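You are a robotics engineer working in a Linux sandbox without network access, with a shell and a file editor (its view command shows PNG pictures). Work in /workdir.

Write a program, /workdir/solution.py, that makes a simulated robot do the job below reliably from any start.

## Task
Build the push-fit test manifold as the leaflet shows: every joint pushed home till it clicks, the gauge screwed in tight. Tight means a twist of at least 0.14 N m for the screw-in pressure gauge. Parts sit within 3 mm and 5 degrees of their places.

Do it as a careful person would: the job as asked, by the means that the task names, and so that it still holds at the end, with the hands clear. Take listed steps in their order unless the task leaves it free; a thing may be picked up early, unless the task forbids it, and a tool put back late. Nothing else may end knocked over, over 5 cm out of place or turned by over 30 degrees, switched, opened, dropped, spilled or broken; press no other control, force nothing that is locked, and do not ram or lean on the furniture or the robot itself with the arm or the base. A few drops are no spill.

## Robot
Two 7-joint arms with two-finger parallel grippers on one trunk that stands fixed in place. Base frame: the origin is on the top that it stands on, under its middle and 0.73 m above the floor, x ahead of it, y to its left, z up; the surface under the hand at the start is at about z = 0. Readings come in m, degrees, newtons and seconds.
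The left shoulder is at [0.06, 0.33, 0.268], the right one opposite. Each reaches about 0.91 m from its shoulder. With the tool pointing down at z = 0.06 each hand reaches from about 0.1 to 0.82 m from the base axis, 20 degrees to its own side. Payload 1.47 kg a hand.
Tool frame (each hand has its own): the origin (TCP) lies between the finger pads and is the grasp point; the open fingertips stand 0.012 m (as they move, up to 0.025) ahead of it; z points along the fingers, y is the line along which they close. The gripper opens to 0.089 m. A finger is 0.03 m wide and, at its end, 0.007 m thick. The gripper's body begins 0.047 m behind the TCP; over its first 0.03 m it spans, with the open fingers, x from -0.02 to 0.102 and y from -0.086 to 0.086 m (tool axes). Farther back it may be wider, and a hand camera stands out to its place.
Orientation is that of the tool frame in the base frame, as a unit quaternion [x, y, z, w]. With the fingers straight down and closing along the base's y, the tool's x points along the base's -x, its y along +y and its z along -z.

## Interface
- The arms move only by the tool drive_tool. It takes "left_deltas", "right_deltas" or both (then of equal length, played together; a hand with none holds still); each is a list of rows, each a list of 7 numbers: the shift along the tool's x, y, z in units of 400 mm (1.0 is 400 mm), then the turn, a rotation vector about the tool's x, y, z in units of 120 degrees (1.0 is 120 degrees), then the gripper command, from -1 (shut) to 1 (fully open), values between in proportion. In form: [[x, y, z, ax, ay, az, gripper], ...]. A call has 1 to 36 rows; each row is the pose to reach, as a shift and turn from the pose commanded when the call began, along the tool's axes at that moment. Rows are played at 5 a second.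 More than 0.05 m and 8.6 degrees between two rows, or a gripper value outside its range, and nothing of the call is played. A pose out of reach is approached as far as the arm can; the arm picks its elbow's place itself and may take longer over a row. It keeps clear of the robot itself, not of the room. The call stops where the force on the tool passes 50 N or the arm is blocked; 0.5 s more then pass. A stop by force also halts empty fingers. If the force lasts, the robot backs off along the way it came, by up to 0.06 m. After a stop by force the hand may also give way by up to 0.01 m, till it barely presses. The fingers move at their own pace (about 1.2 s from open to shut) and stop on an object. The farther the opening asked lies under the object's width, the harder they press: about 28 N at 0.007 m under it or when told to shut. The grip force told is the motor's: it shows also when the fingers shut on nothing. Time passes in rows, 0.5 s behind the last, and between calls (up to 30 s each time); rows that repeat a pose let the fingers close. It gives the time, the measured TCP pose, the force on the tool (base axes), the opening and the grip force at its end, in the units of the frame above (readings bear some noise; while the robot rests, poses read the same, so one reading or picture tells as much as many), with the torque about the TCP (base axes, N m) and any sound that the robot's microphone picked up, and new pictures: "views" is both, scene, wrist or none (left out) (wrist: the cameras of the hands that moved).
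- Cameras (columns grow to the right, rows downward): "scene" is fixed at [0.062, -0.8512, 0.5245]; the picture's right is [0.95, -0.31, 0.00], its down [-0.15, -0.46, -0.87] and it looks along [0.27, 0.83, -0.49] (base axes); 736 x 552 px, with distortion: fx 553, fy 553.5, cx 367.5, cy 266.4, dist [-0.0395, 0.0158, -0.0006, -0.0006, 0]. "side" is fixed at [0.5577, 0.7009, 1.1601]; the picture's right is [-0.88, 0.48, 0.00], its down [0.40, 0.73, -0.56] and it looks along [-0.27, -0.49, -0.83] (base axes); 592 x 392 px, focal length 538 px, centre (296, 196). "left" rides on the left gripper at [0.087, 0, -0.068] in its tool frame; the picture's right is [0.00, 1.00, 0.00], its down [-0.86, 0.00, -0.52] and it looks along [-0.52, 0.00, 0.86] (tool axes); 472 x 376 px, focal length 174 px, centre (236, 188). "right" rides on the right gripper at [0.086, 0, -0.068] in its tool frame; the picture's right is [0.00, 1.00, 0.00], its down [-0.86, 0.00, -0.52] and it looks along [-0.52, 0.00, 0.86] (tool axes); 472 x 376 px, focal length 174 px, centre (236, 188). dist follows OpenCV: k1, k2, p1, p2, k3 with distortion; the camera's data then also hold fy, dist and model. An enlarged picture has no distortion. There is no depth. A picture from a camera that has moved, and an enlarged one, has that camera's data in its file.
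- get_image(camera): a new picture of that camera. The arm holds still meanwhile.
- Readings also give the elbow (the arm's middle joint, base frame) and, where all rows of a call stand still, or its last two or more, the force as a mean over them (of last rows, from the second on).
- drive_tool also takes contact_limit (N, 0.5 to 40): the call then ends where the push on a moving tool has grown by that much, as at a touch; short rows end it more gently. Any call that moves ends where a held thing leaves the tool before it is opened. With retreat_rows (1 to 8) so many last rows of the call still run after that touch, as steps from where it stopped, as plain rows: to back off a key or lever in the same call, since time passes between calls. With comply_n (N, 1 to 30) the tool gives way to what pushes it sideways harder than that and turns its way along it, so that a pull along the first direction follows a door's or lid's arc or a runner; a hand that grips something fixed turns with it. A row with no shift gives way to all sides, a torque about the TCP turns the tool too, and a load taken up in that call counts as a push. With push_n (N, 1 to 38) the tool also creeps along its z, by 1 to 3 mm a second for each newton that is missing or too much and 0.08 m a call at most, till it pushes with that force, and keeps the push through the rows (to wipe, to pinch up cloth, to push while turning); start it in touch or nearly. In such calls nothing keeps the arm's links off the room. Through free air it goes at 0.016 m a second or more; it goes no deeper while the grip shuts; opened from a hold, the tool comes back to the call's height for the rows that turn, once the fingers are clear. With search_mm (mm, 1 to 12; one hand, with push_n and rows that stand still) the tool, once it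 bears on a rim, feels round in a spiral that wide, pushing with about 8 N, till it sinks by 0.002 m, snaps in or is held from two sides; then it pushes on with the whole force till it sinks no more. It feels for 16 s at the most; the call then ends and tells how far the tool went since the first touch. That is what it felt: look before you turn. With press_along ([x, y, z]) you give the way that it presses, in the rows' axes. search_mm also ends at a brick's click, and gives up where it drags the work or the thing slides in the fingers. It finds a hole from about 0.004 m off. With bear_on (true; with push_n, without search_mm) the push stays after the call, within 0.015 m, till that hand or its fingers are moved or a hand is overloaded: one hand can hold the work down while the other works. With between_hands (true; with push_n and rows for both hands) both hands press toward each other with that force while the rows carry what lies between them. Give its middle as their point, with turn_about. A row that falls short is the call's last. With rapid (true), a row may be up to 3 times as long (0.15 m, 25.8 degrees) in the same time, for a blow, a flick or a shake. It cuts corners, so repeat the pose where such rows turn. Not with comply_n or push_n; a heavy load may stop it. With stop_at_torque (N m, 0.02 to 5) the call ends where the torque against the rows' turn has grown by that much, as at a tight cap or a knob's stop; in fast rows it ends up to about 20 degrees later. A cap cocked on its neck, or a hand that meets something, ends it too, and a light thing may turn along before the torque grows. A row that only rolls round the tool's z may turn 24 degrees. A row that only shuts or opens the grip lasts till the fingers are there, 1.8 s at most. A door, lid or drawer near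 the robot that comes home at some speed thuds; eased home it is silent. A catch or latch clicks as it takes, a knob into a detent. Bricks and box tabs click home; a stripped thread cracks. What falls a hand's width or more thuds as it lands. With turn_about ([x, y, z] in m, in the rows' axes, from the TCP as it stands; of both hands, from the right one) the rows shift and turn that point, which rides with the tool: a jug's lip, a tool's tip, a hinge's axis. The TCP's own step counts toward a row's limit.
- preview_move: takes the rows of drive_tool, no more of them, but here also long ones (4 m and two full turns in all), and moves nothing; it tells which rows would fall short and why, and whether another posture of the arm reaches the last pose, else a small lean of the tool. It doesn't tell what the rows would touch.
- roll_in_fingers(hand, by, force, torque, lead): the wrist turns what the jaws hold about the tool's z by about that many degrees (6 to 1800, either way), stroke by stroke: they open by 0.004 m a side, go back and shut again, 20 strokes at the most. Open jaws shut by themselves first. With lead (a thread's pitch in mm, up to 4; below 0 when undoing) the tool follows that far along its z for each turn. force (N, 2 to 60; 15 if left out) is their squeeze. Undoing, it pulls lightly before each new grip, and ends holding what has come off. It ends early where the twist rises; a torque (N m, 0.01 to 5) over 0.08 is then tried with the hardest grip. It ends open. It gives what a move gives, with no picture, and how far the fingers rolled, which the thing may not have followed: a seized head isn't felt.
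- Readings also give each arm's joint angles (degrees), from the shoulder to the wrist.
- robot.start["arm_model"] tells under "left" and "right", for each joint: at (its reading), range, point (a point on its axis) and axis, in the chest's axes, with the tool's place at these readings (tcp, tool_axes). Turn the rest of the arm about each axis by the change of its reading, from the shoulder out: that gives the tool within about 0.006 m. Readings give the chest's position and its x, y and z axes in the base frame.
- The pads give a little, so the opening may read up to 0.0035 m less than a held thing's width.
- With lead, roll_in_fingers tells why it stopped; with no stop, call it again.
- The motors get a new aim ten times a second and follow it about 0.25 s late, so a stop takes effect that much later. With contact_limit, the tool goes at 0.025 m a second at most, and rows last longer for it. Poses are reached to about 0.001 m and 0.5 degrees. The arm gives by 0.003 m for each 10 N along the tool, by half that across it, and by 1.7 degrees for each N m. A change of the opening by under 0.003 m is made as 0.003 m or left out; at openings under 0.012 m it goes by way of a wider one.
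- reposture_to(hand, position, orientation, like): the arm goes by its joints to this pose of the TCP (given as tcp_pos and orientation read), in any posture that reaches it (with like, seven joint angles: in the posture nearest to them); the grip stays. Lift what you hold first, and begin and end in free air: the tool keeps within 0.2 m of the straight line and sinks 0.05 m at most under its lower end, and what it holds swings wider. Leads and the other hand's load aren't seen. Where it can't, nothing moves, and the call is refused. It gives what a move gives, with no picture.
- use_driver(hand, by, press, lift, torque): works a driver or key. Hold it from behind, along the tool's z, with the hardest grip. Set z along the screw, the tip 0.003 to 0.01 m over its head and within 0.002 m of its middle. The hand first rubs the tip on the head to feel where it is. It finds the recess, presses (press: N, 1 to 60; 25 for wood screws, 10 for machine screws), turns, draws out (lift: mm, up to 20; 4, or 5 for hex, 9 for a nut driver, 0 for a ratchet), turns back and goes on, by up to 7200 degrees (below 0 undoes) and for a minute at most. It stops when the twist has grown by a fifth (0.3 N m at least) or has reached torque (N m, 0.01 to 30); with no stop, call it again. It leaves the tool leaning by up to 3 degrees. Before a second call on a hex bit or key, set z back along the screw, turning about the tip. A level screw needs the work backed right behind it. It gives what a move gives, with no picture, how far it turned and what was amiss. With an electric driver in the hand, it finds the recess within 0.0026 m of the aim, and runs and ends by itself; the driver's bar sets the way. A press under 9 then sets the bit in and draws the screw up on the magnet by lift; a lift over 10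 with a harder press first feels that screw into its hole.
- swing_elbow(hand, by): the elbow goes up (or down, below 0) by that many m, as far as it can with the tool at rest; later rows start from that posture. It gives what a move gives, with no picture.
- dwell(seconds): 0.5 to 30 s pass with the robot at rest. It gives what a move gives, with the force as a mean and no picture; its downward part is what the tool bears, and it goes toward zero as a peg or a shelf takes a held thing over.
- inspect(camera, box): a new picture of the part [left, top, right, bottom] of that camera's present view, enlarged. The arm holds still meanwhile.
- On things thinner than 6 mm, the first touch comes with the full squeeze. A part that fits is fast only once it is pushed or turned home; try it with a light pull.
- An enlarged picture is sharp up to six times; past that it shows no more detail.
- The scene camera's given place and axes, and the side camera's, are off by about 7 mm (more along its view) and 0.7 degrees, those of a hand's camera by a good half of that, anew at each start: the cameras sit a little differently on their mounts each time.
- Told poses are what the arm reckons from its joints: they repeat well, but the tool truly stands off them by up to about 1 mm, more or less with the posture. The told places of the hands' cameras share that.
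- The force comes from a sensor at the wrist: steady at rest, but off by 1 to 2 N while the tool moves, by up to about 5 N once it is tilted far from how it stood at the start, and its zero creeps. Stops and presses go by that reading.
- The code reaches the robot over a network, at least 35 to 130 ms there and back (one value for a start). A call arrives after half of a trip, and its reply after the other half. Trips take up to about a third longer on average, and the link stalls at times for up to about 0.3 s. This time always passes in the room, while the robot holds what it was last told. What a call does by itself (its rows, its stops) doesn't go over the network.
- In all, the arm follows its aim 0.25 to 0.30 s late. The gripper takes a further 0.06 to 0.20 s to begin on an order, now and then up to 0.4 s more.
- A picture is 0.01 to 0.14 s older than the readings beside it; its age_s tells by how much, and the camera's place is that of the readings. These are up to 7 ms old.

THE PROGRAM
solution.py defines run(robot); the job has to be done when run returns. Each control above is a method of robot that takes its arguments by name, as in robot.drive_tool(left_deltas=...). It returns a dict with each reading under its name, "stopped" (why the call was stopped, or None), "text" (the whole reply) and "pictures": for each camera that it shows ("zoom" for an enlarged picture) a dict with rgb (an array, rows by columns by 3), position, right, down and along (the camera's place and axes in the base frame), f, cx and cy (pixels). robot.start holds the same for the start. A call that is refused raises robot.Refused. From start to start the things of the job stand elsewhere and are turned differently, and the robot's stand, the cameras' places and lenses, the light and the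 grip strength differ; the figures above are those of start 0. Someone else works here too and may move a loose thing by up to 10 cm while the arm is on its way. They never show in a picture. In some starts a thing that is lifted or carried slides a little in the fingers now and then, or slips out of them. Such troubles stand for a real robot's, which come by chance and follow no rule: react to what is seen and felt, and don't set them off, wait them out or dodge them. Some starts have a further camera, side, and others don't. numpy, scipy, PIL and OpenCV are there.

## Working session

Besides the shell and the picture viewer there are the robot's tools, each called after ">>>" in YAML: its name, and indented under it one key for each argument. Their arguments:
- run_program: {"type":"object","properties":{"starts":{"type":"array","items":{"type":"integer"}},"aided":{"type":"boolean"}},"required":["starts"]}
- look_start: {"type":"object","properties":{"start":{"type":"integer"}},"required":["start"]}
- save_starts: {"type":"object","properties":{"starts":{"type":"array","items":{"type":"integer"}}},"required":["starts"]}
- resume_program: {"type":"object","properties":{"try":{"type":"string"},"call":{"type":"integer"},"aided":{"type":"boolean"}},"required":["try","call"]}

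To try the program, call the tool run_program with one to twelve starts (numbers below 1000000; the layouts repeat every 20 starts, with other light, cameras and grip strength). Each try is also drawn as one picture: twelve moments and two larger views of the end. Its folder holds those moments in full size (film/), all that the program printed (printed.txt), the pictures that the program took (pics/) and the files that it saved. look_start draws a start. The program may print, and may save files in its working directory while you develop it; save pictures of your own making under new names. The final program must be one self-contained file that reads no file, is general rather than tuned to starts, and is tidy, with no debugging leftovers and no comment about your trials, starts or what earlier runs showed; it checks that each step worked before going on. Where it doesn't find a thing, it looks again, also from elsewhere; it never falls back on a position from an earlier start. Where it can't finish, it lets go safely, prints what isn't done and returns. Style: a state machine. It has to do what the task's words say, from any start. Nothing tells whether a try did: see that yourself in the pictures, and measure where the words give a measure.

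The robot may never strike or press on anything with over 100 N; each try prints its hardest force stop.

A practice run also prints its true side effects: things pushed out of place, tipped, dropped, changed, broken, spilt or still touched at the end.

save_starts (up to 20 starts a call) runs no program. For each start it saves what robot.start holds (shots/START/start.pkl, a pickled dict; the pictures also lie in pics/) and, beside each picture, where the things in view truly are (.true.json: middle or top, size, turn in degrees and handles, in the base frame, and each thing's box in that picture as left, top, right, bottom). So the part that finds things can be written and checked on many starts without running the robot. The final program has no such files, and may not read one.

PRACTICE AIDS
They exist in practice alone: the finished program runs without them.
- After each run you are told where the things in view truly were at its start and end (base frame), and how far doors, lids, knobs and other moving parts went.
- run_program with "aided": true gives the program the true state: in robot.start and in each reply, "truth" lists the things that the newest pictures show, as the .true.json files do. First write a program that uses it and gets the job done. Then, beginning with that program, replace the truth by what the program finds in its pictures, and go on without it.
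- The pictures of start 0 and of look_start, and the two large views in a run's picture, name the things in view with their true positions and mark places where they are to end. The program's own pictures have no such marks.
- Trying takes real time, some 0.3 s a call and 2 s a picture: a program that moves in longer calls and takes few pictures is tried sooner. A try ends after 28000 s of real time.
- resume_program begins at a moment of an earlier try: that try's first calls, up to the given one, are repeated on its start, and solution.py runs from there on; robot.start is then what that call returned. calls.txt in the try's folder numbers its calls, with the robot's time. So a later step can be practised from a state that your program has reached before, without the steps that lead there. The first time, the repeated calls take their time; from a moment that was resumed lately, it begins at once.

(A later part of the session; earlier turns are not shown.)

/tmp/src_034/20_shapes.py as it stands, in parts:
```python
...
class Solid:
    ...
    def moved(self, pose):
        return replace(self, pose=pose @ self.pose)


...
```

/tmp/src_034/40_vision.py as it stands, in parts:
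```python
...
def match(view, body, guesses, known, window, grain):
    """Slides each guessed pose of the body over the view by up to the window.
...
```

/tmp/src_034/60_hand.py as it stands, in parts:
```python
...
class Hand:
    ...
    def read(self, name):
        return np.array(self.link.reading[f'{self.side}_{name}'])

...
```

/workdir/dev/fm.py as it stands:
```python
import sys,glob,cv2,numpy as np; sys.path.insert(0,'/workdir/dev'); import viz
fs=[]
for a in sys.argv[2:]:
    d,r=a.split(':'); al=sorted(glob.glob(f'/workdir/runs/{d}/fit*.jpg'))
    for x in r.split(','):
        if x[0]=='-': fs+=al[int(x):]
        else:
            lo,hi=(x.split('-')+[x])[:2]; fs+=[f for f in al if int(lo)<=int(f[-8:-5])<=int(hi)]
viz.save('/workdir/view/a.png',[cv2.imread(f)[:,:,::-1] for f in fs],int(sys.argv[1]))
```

View /workdir/view/a.png

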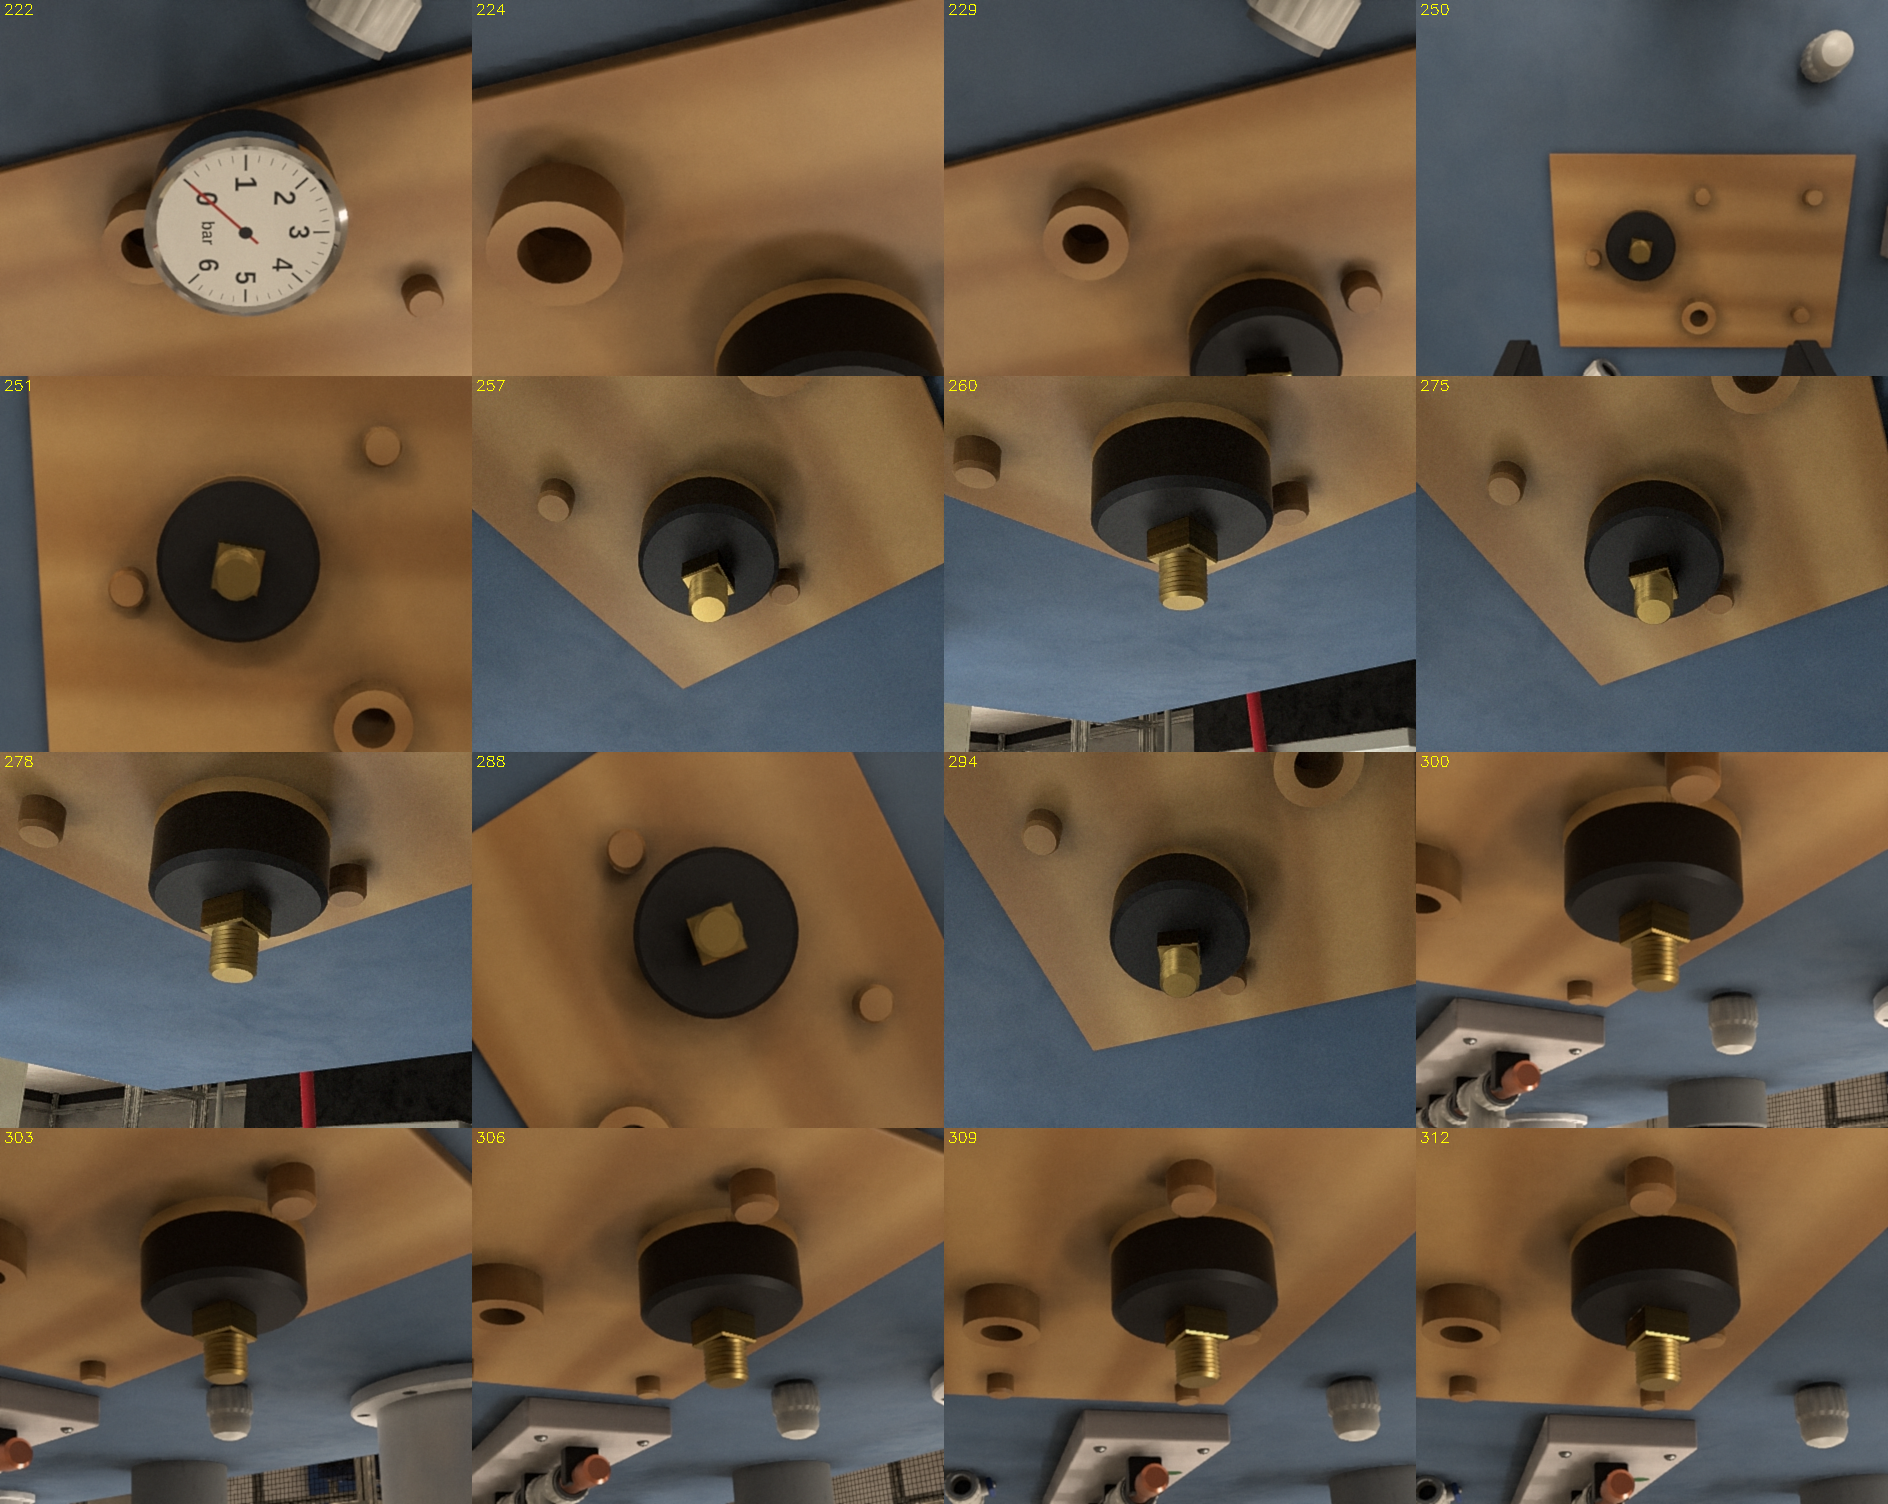

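```bash
cd /workdir; sed -n '363,367p;838,880p;955,1235p' runs/034_start182/log.txt | sed 's/  */ /g; s/\[ /[/g; s/ \]/]/g' | grep -v "repos\|end-mouth.* aimed \[.* 3\.\]" | cut -c1-150 | awk 'NR<150 || /==|fit|in_tool/' | head -190
```

```text
== grip gauge call 222 pitch 0 [-0. 0. 36.] cost 1.22 right
223 drive r 5 t 351.8 [370. -358.6 76.8] F [-0.2 0.2 -0.3] T [-0.04 -0.04 -0.01] w 0.0694 0.0 
 fit 47 gauge support 0.27 moved [-0.2 0.1 0.8] [0.1 0.3 -0.3] at [369.4 -359. 5.8] lean 0.7
 fit 47 gauge support 0.70 moved [-0.2 0.1 0.8] [0.1 0.3 -0.3] at [369.4 -359. 5.8] lean 0.7
 resemblance -1.06 grip
512 drive r 10 {'contact_limit': 6} t 944.8 [508.5 -337.7 31.6] F [0.3 0.2 -0.2] T [-0.01 0.04 0.01] w 0.0349 0.2 
513 drive r 1 t 946.3 [508.2 -338.2 31.5] F [-0.1 0. 0.1] T [0.04 0.01 -0.02] w 0.0144 27.5 
514 drive r 5 t 948.0 [508.5 -338.4 66.1] F [0.3 0.1 0.1] T [-0.03 0.02 0.] w 0.0144 27.8 
515 drive r 4 t 949.5 [524.1 -366.5 122.9] F [-0.1 0.1 -0.4] T [-0.01 -0.01 -0.02] w 0.0144 27.6 
 in_tool [30.7 1. 44.3] [-0.883 -0. -0.469]
 fit 123 yellow pipe support 0.72 moved [0.8 0.6 1.1] [1.9 1.1 0.] at [500.5 -323.8 99.8] lean 92.1
== carry yellow pipe call 516
!! setback no way to get a hand there
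== recover yellow pipe call 526
527 drive l 1 t 955.0 [220.1 519.7 429.9] F [0.1 0.3 -0.6] T [-0.05 0.03 -0.01] w 0.0624 0.0 
 in_tool [30.6 0.3 45.1] [-0.874 -0. -0.485]
 fit 124 yellow pipe support 0.68 moved [0. -0.1 -1.1] [-0.8 0.1 -0.7] at [465.6 -169. 715.] lean 74.4
== carry yellow pipe call 528
!! setback no way to get a hand there
== recover yellow pipe call 528
 in_tool [30.5 0.4 45.2] [-0.871 -0. -0.491]
 fit 125 yellow pipe support 0.68 moved [0.1 -0.1 -0.1] [-0.3 0. -0.3] at [465.8 -169.1 714.9] lean 74.2
== set_down yellow pipe call 529
531 drive r 1 t 961.7 [524.8 -364.4 123.4] F [0. -0.1 -0.2] T [0.01 0. -0.02] w 0.0144 27.5 
 in_tool [30.5 0.5 44.4] [-0.882 -0. -0.472]
 fit 126 yellow pipe support 0.70 moved [0.3 -0.3 0.7] [1.1 0.6 0.] at [501.1 -322.1 99.9] lean 91.5
533 drive r 5 t 963.8 [508.5 -335.8 66.4] F [-0.1 -0.3 -0.2] T [0.04 -0.01 -0.03] w 0.0144 27.8 
534 drive r 8 {'contact_limit': 6} t 966.1 [509.4 -336.2 37.8] F [0.5 0. 0.3] T [-0.03 0.04 0.01] w 0.0144 27.9 
535 drive r 11 {'contact_limit': 3} t 968.7 [509.7 -336.4 31.3] F [0.2 0. 0.6] T [0.02 0.04 0.01] w 0.0144 27.8 stopped in row 10 (right hand): the fo
536 drive r 1 t 970.0 [509.6 -336.4 31.2] F [0.2 0.1 0.] T [-0.01 0.03 0.] w 0.0304 0.0 
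537 drive r 6 t 971.9 [509.6 -336.1 67.3] F [0.4 0. -0.1] T [0.01 0.04 0.] w 0.0304 0.1 
538 drive r 4 t 973.4 [523.4 -364.3 123.9] F [-0.2 0. -0.1] T [0.01 -0.01 -0.02] w 0.0304 0.1 
 fit 127 yellow pipe support 0.83 moved [0. 0. -0.] [-0.1 0. 0.4] at [486. -294.1 7.6] lean 90.0
 resemblance 0.64 set_down
 fit 128 yellow pipe support 0.83 moved [0. 0. -0.] [-0. -0. 0.4] at [486. -294.1 7.6] lean 90.0
 resemblance 0.64 set_down
 fit 129 yellow pipe support 0.70 moved [0.2 -0.2 -0.] [0. 0. 0.] at [517.3 -347.4 7.6] lean 90.0
== search stop end call 577
== approach stop end call 577
580 drive r 1 t 1038.3 [219.9 -520. 430.1] F [0.5 0.8 -0.1] T [-0.1 0.07 0.02] w 0.0262 0.0 
581 drive l 1 t 1039.6 [24.5 147.6 161.1] F [-0.1 1.3 -1.3] T [0.01 -0.18 -0.2] w 0.0464 0.0 
586 drive l 1 t 1055.8 [217.3 -257.7 121.1] F [0.3 0.1 -0.6] T [0. 0.08 -0.01] w 0.0464 0.0 
 fit 140 stop end support 0.76 moved [1.5 -0.1 -0.9] [0. 0.1 -0.6] at [175.6 -246.9 -0.9] lean 0.2
 resemblance 0.28 approach
 fit 141 stop end support 0.74 moved [-1.5 -1. 0.] [-0. -0.1 3.9] at [159.6 -242.3 13.4] lean 89.9
 resemblance 0.37 approach
 fit 142 stop end support 0.63 moved [-0.7 0.5 -1.6] [1.7 5.7 0.4] at [187.2 -250. 11.8] lean 84.2
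 resemblance 0.15 approach
589 drive l 1 t 1059.2 [206.2 -255.7 122.2] F [0.1 0. -0.3] T [0. 0.02 -0.03] w 0.0464 0.2 
 fit 143 stop end support 0.76 moved [-1. 0.8 -0.6] [-0.7 -2.4 -3.7] at [159.9 -241.8 12.7] lean 87.4
 resemblance 0.44 approach
 fit 144 stop end support 0.76 moved [-1.4 -0.1 -0.4] [-0.6 -1.6 -0.3] at [159.8 -241.7 13.] lean 88.3
 resemblance 0.44 approach
 fit 145 stop end support 0.63 moved [-0.5 0.9 -1.3] [1.5 4.7 0.4] at [187.2 -251.1 12.8] lean 87.7
 resemblance 0.13 approach
== grip stop end call 590 pitch 60 [17. 0. 16.] cost 0.75 left
591 drive l 5 t 1061.5 [174.5 -247. 65.5] F [0.1 -0.4 -0.7] T [0.05 0.06 -0.06] w 0.0464 0.1 
 fit 146 stop end support 0.74 moved [1.1 0.1 1.4] [1.3 2.8 -1.3] at [161. -241.7 14.6] lean 90.5
 fit 146 stop end support 0.74 moved [1.1 0.1 1.4] [1.3 2.8 -1.3] at [161. -241.7 14.6] lean 90.5
 resemblance 0.22 grip
593 drive l 1 t 1062.9 [176. -247.2 59.5] F [0.3 -0.1 -1.1] T [0.05 0.12 -0.04] w 0.0464 0.0 
594 drive l 10 {'contact_limit': 6} t 1065.6 [176.8 -247.7 31.9] F [0.2 0. -0.2] T [0. 0.04 -0.02] w 0.0464 0.0 
595 drive l 1 t 1067.1 [176.9 -247.7 32.1] F [0.2 -0.3 -0.1] T [0.01 0.03 -0.04] w 0.0262 27.9 
596 drive l 5 t 1068.8 [176.4 -247.7 66.7] F [0.2 -0.2 -0.6] T [0.03 0.06 -0.04] w 0.0262 27.7 
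597 drive l 4 t 1070.5 [206.5 -259.8 122.7] F [0.3 -0.1 -0.4] T [0.02 0.06 -0.03] w 0.0262 28.0 
 in_tool [-4.9 0.2 24.5] [0.866 -0. -0.5]
 fit 147 stop end support 0.65 moved [0.2 -0.3 -1.1] [0. 0. 0.] at [190.9 -253.9 104.1] lean 90.5
== carry stop end call 598
601 drive l 1 t 1079.4 [280. 109.4 252.2] F [0.2 0.9 -0.9] T [-0.16 0.05 0.03] w 0.0262 27.7 
 in_tool [-5.4 0.5 24.1] [0.863 -0. -0.505]
 fit 148 stop end support 0.71 moved [0.1 0.7 -0.2] [-0.2 0.2 0.] at [266.8 97. 235.5] lean 0.3
604 drive r 1 t 1084.7 [311.1 18.2 360.] F [-0.2 0.5 0.3] T [-0.08 -0.04 0.] w 0.0397 0.0 
== align stop end call 604
 fit 149 yellow pipe support 0.00 moved [-0.1 0.1 0.] [0. 0. 0.] at [266.1 95.9 161.] lean 0.0
 fit 149 yellow pipe support 0.79 moved [-0.1 0.1 0.] [0. 0. 0.] at [266.1 95.9 161.] lean 0.0
 in_tool [-6.6 0.4 21.6] [0.911 -0. -0.413]
 fit 150 stop end support 0.70 moved [1.3 1.1 0.2] [4.2 -4.2 -0.] at [268.1 98. 235.7] lean 5.7
 in_tool [-6.6 0.4 21.6] [0.911 -0. -0.413]
 fit 150 stop end support 0.38 moved [1.3 1.1 0.2] [4.2 -4.2 -0.] at [268.1 98. 235.7] lean 5.7
607 drive l 2 t 1087.1 [278.6 107.9 244.] F [0.1 0.5 -0.9] T [-0.11 0.04 0.] w 0.0262 27.5 
 end-mouth [0.3 0.3 8.] aimed [0. 0. 8.] lean 0.1
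 fit 151 yellow pipe support 0.41 moved [1. 1.2 0.] [0. 0. 0.] at [267.2 97. 161.] lean 0.0
 fit 151 yellow pipe support 0.79 moved [1. 1.2 0.] [0. 0. 0.] at [267.2 97. 161.] lean 0.0
 in_tool [-6.4 0.7 21.] [0.924 -0. -0.382]
 fit 152 stop end support 0.70 moved [0.1 0.5 0.5] [1.3 -1.3 0.] at [266.5 96.7 229.5] lean 2.0
 in_tool [-6.4 0.7 21.] [0.924 -0. -0.382]
 fit 152 stop end support 0.37 moved [0.1 0.5 0.5] [1.3 -1.3 0.] at [266.5 96.7 229.5] lean 2.0
610 drive l 2 t 1089.8 [279.8 108. 238.8] F [-0.1 1. -0.8] T [-0.14 0.04 0.08] w 0.0262 28.5 
 end-mouth [0.1 -0.5 3.9] aimed [0. 0. 4.] lean 0.2
 fit 153 yellow pipe support 0.39 moved [0. 1.6 -0.1] [0. 0. 0.] at [266.2 97.4 160.9] lean 0.0
 fit 153 yellow pipe support 0.79 moved [0. 1.6 -0.1] [0. 0. 0.] at [266.2 97.4 160.9] lean 0.0
 in_tool [-6.6 0.2 20.1] [0.935 -0. -0.353]
 fit 154 stop end support 0.67 moved [1. 0.3 0.1] [1.3 -1.3 -0.] at [268.3 96.8 225.] lean 1.9
 in_tool [-6.6 0.2 20.1] [0.935 -0. -0.353]
 fit 154 stop end support 0.37 moved [1. 0.3 0.1] [1.3 -1.3 -0.] at [268.3 96.8 225.] lean 1.9
613 drive l 2 t 1092.5 [277.8 109.4 238.5] F [0.1 0.7 -0.9] T [-0.12 0.05 0.03] w 0.0262 27.8 
 end-mouth [-0.2 0.5 4.3] aimed [0. 0. 4.] lean 0.2
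 fit 155 yellow pipe support 0.47 moved [1.5 1.4 -0.4] [0. 0. 0.] at [267.7 97.2 160.6] lean 0.0
 fit 155 yellow pipe support 0.79 moved [1.5 1.4 -0.4] [0. 0. 0.] at [267.7 97.2 160.6] lean 0.0
 in_tool [-5.9 0.3 20.5] [0.925 -0. -0.381]
 fit 156 stop end support 0.68 moved [-0.5 -0.3 0.6] [-1.2 1.2 0.] at [265.5 97.6 225.7] lean 1.5
 in_tool [-5.9 0.3 20.5] [0.925 -0. -0.381]
 fit 156 stop end support 0.35 moved [-0.5 -0.3 0.6] [-1.2 1.2 0.] at [265.5 97.6 225.7] lean 1.5
616 drive l 2 t 1095.2 [280.4 108.8 237.9] F [0. 0.8 -1.] T [-0.15 0.06 0.06] w 0.0262 28.0 
 end-mouth [0.6 0. 4.1] aimed [0. 0. 4.] lean 0.0
== seat stop end call 616
617 drive l 2 t 1096.3 [280.3 109. 237.] F [0.1 0.9 -1.] T [-0.14 0.07 0.05] w 0.0262 27.6 
618 drive l 13 {'contact_limit': 9} t 1098.4 [280.3 108.8 234.4] F [0.1 1.1 -0.7] T [-0.16 0.05 0.08] w 0.0262 27.7 stopped in row 8 (left hand): the 
 end-mouth [0.5 0. 0.6] aimed [0. 0. -9.5] lean 0.0
619 drive l 2 t 1099.5 [280.1 108.3 236.4] F [0. 0.8 -0.9] T [-0.14 0.05 0.05] w 0.0262 27.8 
620 drive l 13 {'contact_limit': 9} t 1101.6 [280.9 108.3 234.2] F [0.2 1. 0.2] T [-0.12 0.03 0.05] w 0.0262 27.9 stopped in row 7 (left hand): the fo
 end-mouth [1.1 -0.5 0.4] aimed [1.5 0. -9.5] lean 0.0
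621 drive l 2 t 1102.7 [279.7 110.2 237.3] F [0.1 0.8 -0.9] T [-0.13 0.05 0.04] w 0.0262 27.9 
622 drive l 13 {'contact_limit': 9} t 1104.9 [280.7 110.1 234.2] F [0. 1. 0.1] T [-0.12 0.04 0.06] w 0.0262 28.4 stopped in row 8 (left hand): the for
 end-mouth [0.9 1.3 0.3] aimed [0.7 1.3 -9.5] lean 0.1
623 drive l 2 t 1106.0 [277.9 110.1 236.7] F [0.1 0.6 -0.9] T [-0.13 0.06 0.03] w 0.0262 27.8 
624 drive l 13 {'contact_limit': 9} t 1108.1 [278.7 109.8 234.2] F [0.1 1. -0.2] T [-0.14 0.06 0.04] w 0.0262 27.2 stopped in row 7 (left hand): the f
 end-mouth [-1. 1. 0.3] aimed [-0.7 1.3 -9.5] lean 0.1
625 drive l 2 t 1109.2 [278. 109.3 236.5] F [0. 1. -0.8] T [-0.12 0.04 0.06] w 0.0262 27.3 
626 drive l 13 {'contact_limit': 9} t 1111.4 [278.5 109.3 234.1] F [0. 1.2 0.1] T [-0.14 0.03 0.09] w 0.0262 28.4 stopped in row 8 (left hand): the fo
 end-mouth [-1.3 0.4 0.4] aimed [-1.5 0. -9.5] lean 0.5
627 drive l 2 t 1112.5 [277.9 107.1 237.2] F [-0.1 0.9 -0.9] T [-0.14 0.04 0.05] w 0.0262 27.9 
628 drive l 13 {'contact_limit': 9} t 1114.7 [278.9 107.1 234.3] F [-0.1 0.9 -0.1] T [-0.14 0.03 0.06] w 0.0262 27.1 stopped in row 8 (left hand): the
 end-mouth [-0.9 -1.7 0.4] aimed [-0.7 -1.3 -9.5] lean 0.1
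629 drive l 2 t 1115.8 [279.4 107.7 236.3] F [0. 0.8 -1.] T [-0.14 0.06 0.03] w 0.0262 28.1 
630 drive l 13 {'contact_limit': 9} t 1117.9 [280.1 107.7 234.2] F [-0.1 0.9 -0.1] T [-0.14 0.04 0.05] w 0.0262 28.0 stopped in row 7 (left hand): the
 end-mouth [0.3 -1.1 0.3] aimed [0.7 -1.3 -9.5] lean 0.1
!! setback the stop end does not go in
== recover stop end call 630
631 drive r 1 t 1118.8 [311.1 18.2 360.] F [-0.1 0.2 0.5] T [-0.07 -0.04 -0.01] w 0.0397 0.1 
632 drive l 3 t 1120.1 [279.7 107.5 253.1] F [-0.2 0.9 -0.8] T [-0.13 0.03 0.07] w 0.0262 28.3 
633 drive l 1 t 1121.0 [279.7 108.7 252.7] F [-0.1 0.8 -1.] T [-0.16 0.04 0.04] w 0.0262 28.1 
 in_tool [-5.9 0.5 20.6] [0.918 -0. -0.396]
 fit 157 stop end support 0.74 moved [-0.2 0.1 -0.1] [-0.7 0.7 -0.] at [269. 98.5 237.3] lean 6.9
== carry stop end call 634
636 drive r 1 t 1125.1 [220.2 -519.9 430.] F [-0.2 0.1 0.2] T [-0.02 -0.04 -0.01] w 0.0397 0.1 
638 drive l 1 t 1127.0 [278.2 106.9 249.3] F [0.1 0.7 -0.7] T [-0.11 0.03 0.02] w 0.0262 27.9 
 in_tool [-5.9 0.8 20.6] [0.919 -0. -0.395]
 fit 158 stop end support 0.73 moved [-0.2 0.2 0.] [0. -0. 0.] at [265.9 95.8 235.7] lean 0.1
641 drive r 1 t 1131.9 [335.3 -23.9 311.9] F [-0.1 -0.4 0.1] T [0.01 -0.02 -0.06] w 0.0397 0.1 
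== align stop end call 641
 fit 159 yellow pipe support 0.60 moved [1.6 1.1 -0.1] [0. 0. 0.] at [267.8 96.9 160.9] lean 0.0
 fit 159 yellow pipe support 0.78 moved [1.6 1.1 -0.1] [0. 0. 0.] at [267.8 96.9 160.9] lean 0.0
 in_tool [-5.4 0.8 20.9] [0.918 -0. -0.396]
 fit 160 stop end support 0.68 moved [-0.4 -0.3 0.2] [-0. 0. -0.] at [265.5 95.5 236.] lean 0.1
 in_tool [-5.4 0.8 20.9] [0.918 -0. -0.396]
 fit 160 stop end support 0.36 moved [-0.4 -0.3 0.2] [-0. 0. -0.] at [265.5 95.5 236.] lean 0.1
644 drive l 2 t 1134.6 [280.4 107.9 242.2] F [-0.1 0.7 -0.7] T [-0.12 0.03 0.04] w 0.0262 28.1 
 end-mouth [0.1 -0.5 8.1] aimed [0. 0. 8.] lean 0.1
 fit 161 yellow pipe support 0.44 moved [-0.3 0.1 -0.] [0. 0. 0.] at [265.9 95.9 161.] lean 0.0
 fit 161 yellow pipe support 0.77 moved [-0.3 0.1 -0.] [0. 0. 0.] at [265.9 95.9 161.] lean 0.0
 in_tool [-9.8 0.2 22.7] [0.947 -0. -0.32]
 fit 162 stop end support 0.67 moved [0.5 -0.3 -4.8] [3.3 -3.3 0.] at [268.3 96.1 224.2] lean 4.7
 in_tool [-9.8 0.2 22.7] [0.947 -0. -0.32]
 fit 162 stop end support 0.46 moved [0.5 -0.3 -4.8] [3.3 -3.3 0.] at [268.3 96.1 224.2] lean 4.7
 fit 163 yellow pipe support 0.64 moved [1.8 0.8 -0.2] [0. 0. 0.] at [268. 96.6 160.8] lean 0.0
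 fit 163 yellow pipe support 0.77 moved [1.8 0.8 -0.2] [0. 0. 0.] at [268. 96.6 160.8] lean 0.0
 in_tool [-10. -0. 23.3] [0.952 -0. -0.305]
 fit 164 stop end support 0.67 moved [-0.3 -0.6 -0.3] [0.7 -0.7 -0.] at [265.8 95.5 224.7] lean 0.9
 in_tool [-10. -0. 23.3] [0.952 -0. -0.305]
 fit 164 stop end support 0.38 moved [-0.3 -0.6 -0.3] [0.7 -0.7 -0.] at [265.8 95.5 224.7] lean 0.9
 fit 165 yellow pipe support 0.53 moved [1.9 1.3 -0.5] [0. 0. 0.] at [268.1 97.1 160.5] lean 0.0
 fit 165 yellow pipe support 0.77 moved [1.9 1.3 -0.5] [0. 0. 0.] at [268.1 97.1 160.5] lean 0.0
 in_tool [-11.4 -0.3 22.3] [0.97 -0. -0.242]
 fit 166 stop end support 0.64 moved [1.2 0.8 -1.1] [2.6 -2.7 0.] at [268.8 97.5 223.7] lean 3.7
 in_tool [-11.4 -0.3 22.3] [0.97 -0. -0.242]
 fit 166 stop end support 0.41 moved [1.2 0.8 -1.1] [2.6 -2.7 0.] at [268.8 97.5 223.7] lean 3.7
== seat stop end call 653
== recover stop end call 667
 in_tool [-10.6 0. 23.8] [0.952 -0. -0.307]
 fit 167 stop end support 0.69 moved [-1.4 -1. 0.1] [-2.7 2.8 -0.] at [265.2 94.6 230.] lean 5.6
== set_down stop end call 671
 in_tool [-7.9 0.1 27.2] [0.923 -0. -0.386]
 fit 168 stop end support 0.63 moved [0.8 1.3 -4.1] [4.1 -2.4 0.] at [482.8 425.4 106.6] lean 85.2
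 in_tool [-7.1 0.7 28.1] [0.914 -0. -0.405]
 fit 169 stop end support 0.66 moved [0.7 0. -1.1] [1.1 -0.6 -0.] at [485.2 428.1 107.8] lean 88.9
 fit 170 stop end support 0.77 moved [1.5 1.9 -3.3] [10.4 -6. 0.7] at [475.4 411.7 10.] lean 76.9
 fit 171 stop end support 0.81 moved [0.8 1. -0.6] [-0.3 0.1 0.] at [483.2 425.2 -0.6] lean 0.3
 fit 172 stop end support 0.65 moved [0.7 0.1 -0.9] [-1.4 4.2 -1.4] at [489.7 436. 16.4] lean 99.7
== approach stop end call 687
 fit 173 stop end support 0.50 moved [1.1 2.1 -3.6] [11.9 -7. -1.] at [478. 416.3 8.5] lean 63.0
 fit 174 stop end support 0.86 moved [0.3 0.3 -0.1] [0.1 -0.1 -0.] at [483.1 425.1 -0.] lean 0.2
 fit 175 stop end support 0.63 moved [-0.6 -1. -0.3] [0.2 -0. 0.6] at [482. 423.3 30.8] lean 179.7
 fit 176 stop end support 0.85 moved [0.3 0.6 -0.2] [0.3 -0.2 -0.1] at [482.8 424.8 -0.1] lean 0.5
 fit 177 stop end support 0.85 moved [0.3 0.6 -0.2] [0.3 -0.2 0.] at [482.8 424.8 -0.1] lean 0.4
 fit 178 stop end support 0.59 moved [-0.7 -1.1 0.] [0. -0. -0.1] at [481.5 422.6 31.1] lean 179.5
== grip stop end call 693 pitch 0 [-0. 0. 26.] cost 0.38 left
 fit 179 stop end support 0.84 moved [0.2 0.4 -0.9] [0.4 -0.3 -1.9] at [483. 425.2 -0.8] lean 1.0
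 fit 179 stop end support 0.85 moved [0.2 0.4 -0.9] [0.4 -0.3 -1.9] at [483. 425.2 -0.8] lean 1.0
 in_tool [0. 0. 27.] [-0.004 0. -1.]
```

```bash
cd /workdir/dev; cat > t71.py <<'EOF'
import re,glob,numpy as np
for f in sorted(glob.glob('/workdir/runs/0[23]*/log.txt')):
    d=f.split('/')[-2]
    if int(d[:3])<25: continue
    L=open(f).read().splitlines(); blk=[]; st=''
    def flush():
        if st in('approach','set_down') and len(blk)>=2:
            r=[x['s']+x['r'] for x in blk]
            for j in range(1,len(blk)):
                dl=abs(blk[j]['lean']-blk[0]['lean']); dp=np.linalg.norm(blk[j]['at']-blk[0]['at'])
                if (dl>30 or dp>6) and r[j]>r[0]-.12 and 'pipe' not in blk[0]['n']:
                    print(d,st,blk[0]['k'],blk[0]['n'],'|',' '.join('(%.2f %.2f l%.0f)'%(x['s'],x['r'],x['lean']) for x in blk),'j',j,'of',len(blk),'dp %.0f'%dp,'margin %.2f'%(r[j]-r[0]))
        blk.clear()
    for i,l in enumerate(L):
        if l.startswith('=='): flush(); st=l.split()[1]
        m=re.match(r'\s+fit (\d+) (.*) support (\S+) moved.* at \[(.*)\] lean (\S+)',l)
        if m and i+1<len(L) and 'resemblance' in L[i+1]:
            blk.append(dict(k=m[1],n=m[2],s=float(m[3]),at=np.array(m[4].split(),float),lean=float(m[5]),r=float(L[i+1].split()[1])))
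        elif not l.strip().startswith(('resemblance','fit')): flush()
EOF
python t71.py; cd ..; python dev/fm.py 4 034_start182:140-147
```

```text
025_start69 approach 61 relief valve | (0.18 -0.94 l88) (0.21 -0.60 l92) j 1 of 2 dp 52 margin 0.37
025_start69 approach 99 shut-off valve | (0.30 -0.89 l90) (0.30 -0.70 l90) j 1 of 2 dp 68 margin 0.19
025_start69 approach 102 shut-off valve | (0.29 -0.96 l89) (0.30 -0.62 l92) j 1 of 2 dp 8 margin 0.35
025_start69 approach 105 shut-off valve | (0.28 -0.94 l92) (0.29 -0.66 l90) j 1 of 2 dp 8 margin 0.29
025_start69 approach 108 shut-off valve | (0.28 -0.96 l89) (0.29 -0.67 l91) j 1 of 2 dp 10 margin 0.30
025_start69 approach 111 shut-off valve | (0.28 -0.89 l88) (0.31 -0.71 l89) j 1 of 2 dp 65 margin 0.21
025_start69 approach 114 shut-off valve | (0.28 -0.97 l90) (0.32 -0.71 l95) j 1 of 2 dp 8 margin 0.30
025_start69 approach 117 shut-off valve | (0.29 -0.94 l93) (0.30 -0.64 l91) j 1 of 2 dp 8 margin 0.31
025_start69 approach 120 shut-off valve | (0.29 -0.92 l95) (0.30 -0.66 l88) j 1 of 2 dp 10 margin 0.27
025_start69 approach 123 shut-off valve | (0.28 -0.96 l92) (0.30 -0.67 l92) j 1 of 2 dp 9 margin 0.31
025_start69 approach 126 shut-off valve | (0.28 -0.95 l91) (0.28 -0.66 l91) j 1 of 2 dp 9 margin 0.29
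025_start69 approach 129 shut-off valve | (0.27 -0.95 l91) (0.32 -0.72 l89) j 1 of 2 dp 8 margin 0.28
026_start83 approach 1 gauge fitting | (0.56 -0.17 l90) (0.75 -0.06 l90) (0.56 -0.16 l89) j 1 of 3 dp 44 margin 0.30
026_start86 approach 18 stop end | (0.78 0.28 l0) (0.75 0.36 l88) (0.60 0.13 l87) j 1 of 3 dp 22 margin 0.05
026_start86 approach 21 stop end | (0.48 0.13 l79) (0.85 0.56 l0) (0.61 -0.31 l180) j 1 of 3 dp 15 margin 0.80
026_start95 set_down 11 gauge fitting | (0.79 0.30 l90) (0.62 0.42 l89) j 1 of 2 dp 42 margin -0.05
026_start95 approach 113 stop end | (0.69 0.10 l0) (0.67 0.13 l90) (0.45 -0.18 l180) j 1 of 3 dp 22 margin 0.01
028_start120 set_down 7 stop end | (0.76 0.43 l0) (0.72 0.64 l93) (0.63 0.11 l84) j 1 of 3 dp 23 margin 0.17
028_start125 approach 44 gauge fitting | (0.13 -1.01 l96) (0.13 -0.88 l90) (0.14 -0.89 l91) j 1 of 3 dp 54 margin 0.13
028_start125 approach 44 gauge fitting | (0.13 -1.01 l96) (0.13 -0.88 l90) (0.14 -0.89 l91) j 2 of 3 dp 40 margin 0.13
028_start126 set_down 17 stop end | (0.53 -0.11 l0) (0.61 0.29 l77) (0.69 0.35 l92) j 1 of 3 dp 26 margin 0.48
028_start126 set_down 17 stop end | (0.53 -0.11 l0) (0.61 0.29 l77) (0.69 0.35 l92) j 2 of 3 dp 20 margin 0.62
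028_start126 approach 107 stop end | (0.72 0.38 l93) (0.62 0.46 l0) (0.64 0.32 l68) j 1 of 3 dp 20 margin -0.02
028_start132 approach 122 stop end | (0.68 -0.31 l0) (0.65 -0.23 l88) (0.42 -0.72 l180) j 1 of 3 dp 22 margin 0.05
028_start134 set_down 8 gauge | (0.66 0.38 l0) (0.65 0.46 l0) (0.17 -1.12 l180) j 1 of 3 dp 8 margin 0.07
028_start134 approach 52 gauge fitting | (0.58 0.25 l85) (0.77 0.48 l96) (0.59 0.25 l84) j 1 of 3 dp 43 margin 0.42
029_start120 approach 13 stop end | (0.53 0.21 l82) (0.86 0.78 l0) (0.64 -0.32 l180) j 1 of 3 dp 16 margin 0.90
031_start123 set_down 16 shut-off valve | (0.65 0.20 l90) (0.69 0.50 l90) (0.61 0.26 l90) j 2 of 3 dp 75 margin 0.02
031_start123 approach 44 gauge fitting | (0.61 0.32 l94) (0.78 0.38 l90) (0.59 0.31 l92) j 1 of 3 dp 42 margin 0.23
031_start141 set_down 75 shut-off valve | (0.61 0.44 l94) (0.61 0.47 l91) (0.57 0.18 l89) j 1 of 3 dp 8 margin 0.03
032_start154 approach 37 gauge fitting | (0.65 0.43 l81) (0.65 0.41 l83) (0.83 0.48 l96) j 2 of 3 dp 44 margin 0.23
032_start154 approach 57 gauge | (0.10 -0.87 l0) (0.10 -0.87 l0) (0.08 -0.95 l180) j 1 of 3 dp 10 margin 0.00
032_start154 approach 57 gauge | (0.10 -0.87 l0) (0.10 -0.87 l0) (0.08 -0.95 l180) j 2 of 3 dp 43 margin -0.10
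032_start168 approach 36 gauge fitting | (0.22 -0.76 l96) (0.37 -0.18 l93) (0.36 -0.25 l89) j 1 of 3 dp 13 margin 0.73
032_start168 approach 36 gauge fitting | (0.22 -0.76 l96) (0.37 -0.18 l93) (0.36 -0.25 l89) j 2 of 3 dp 39 margin 0.65
032_start175 approach 189 stop end | (0.73 0.25 l0) (0.71 0.31 l88) (0.39 -0.09 l180) j 1 of 3 dp 21 margin 0.04
034_start182 approach 48 gauge | (0.25 -0.94 l0) (0.22 -0.40 l91) (0.20 -0.96 l86) j 1 of 3 dp 29 margin 0.51
034_start182 approach 48 gauge | (0.25 -0.94 l0) (0.22 -0.40 l91) (0.20 -0.96 l86) j 2 of 3 dp 56 margin -0.07
034_start182 approach 140 stop end | (0.76 0.28 l0) (0.74 0.37 l90) (0.63 0.15 l84) j 1 of 3 dp 22 margin 0.07
034_start182 set_down 170 stop end | (0.77 0.52 l77) (0.81 0.45 l0) (0.65 0.11 l100) j 1 of 3 dp 19 margin -0.03
034_start182 approach 173 stop end | (0.50 0.19 l63) (0.86 0.67 l0) (0.63 -0.36 l180) j 1 of 3 dp 13 margin 0.84
034_start186 approach 94 stop end | (0.77 0.37 l0) (0.72 0.43 l89) (0.47 -0.21 l180) j 1 of 3 dp 22 margin 0.01
034_start192 approach 10 shut-off valve | (0.62 0.19 l93) (0.75 0.57 l90) (0.68 0.33 l90) j 2 of 3 dp 74 margin 0.20
034_start192 approach 117 stop end | (0.63 -0.39 l0) (0.65 -0.27 l89) (0.46 -0.34 l94) j 1 of 3 dp 22 margin 0.14
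034_start194 approach 44 gauge fitting | (0.59 0.20 l83) (0.77 0.42 l96) (0.61 0.16 l84) j 1 of 3 dp 42 margin 0.40
```

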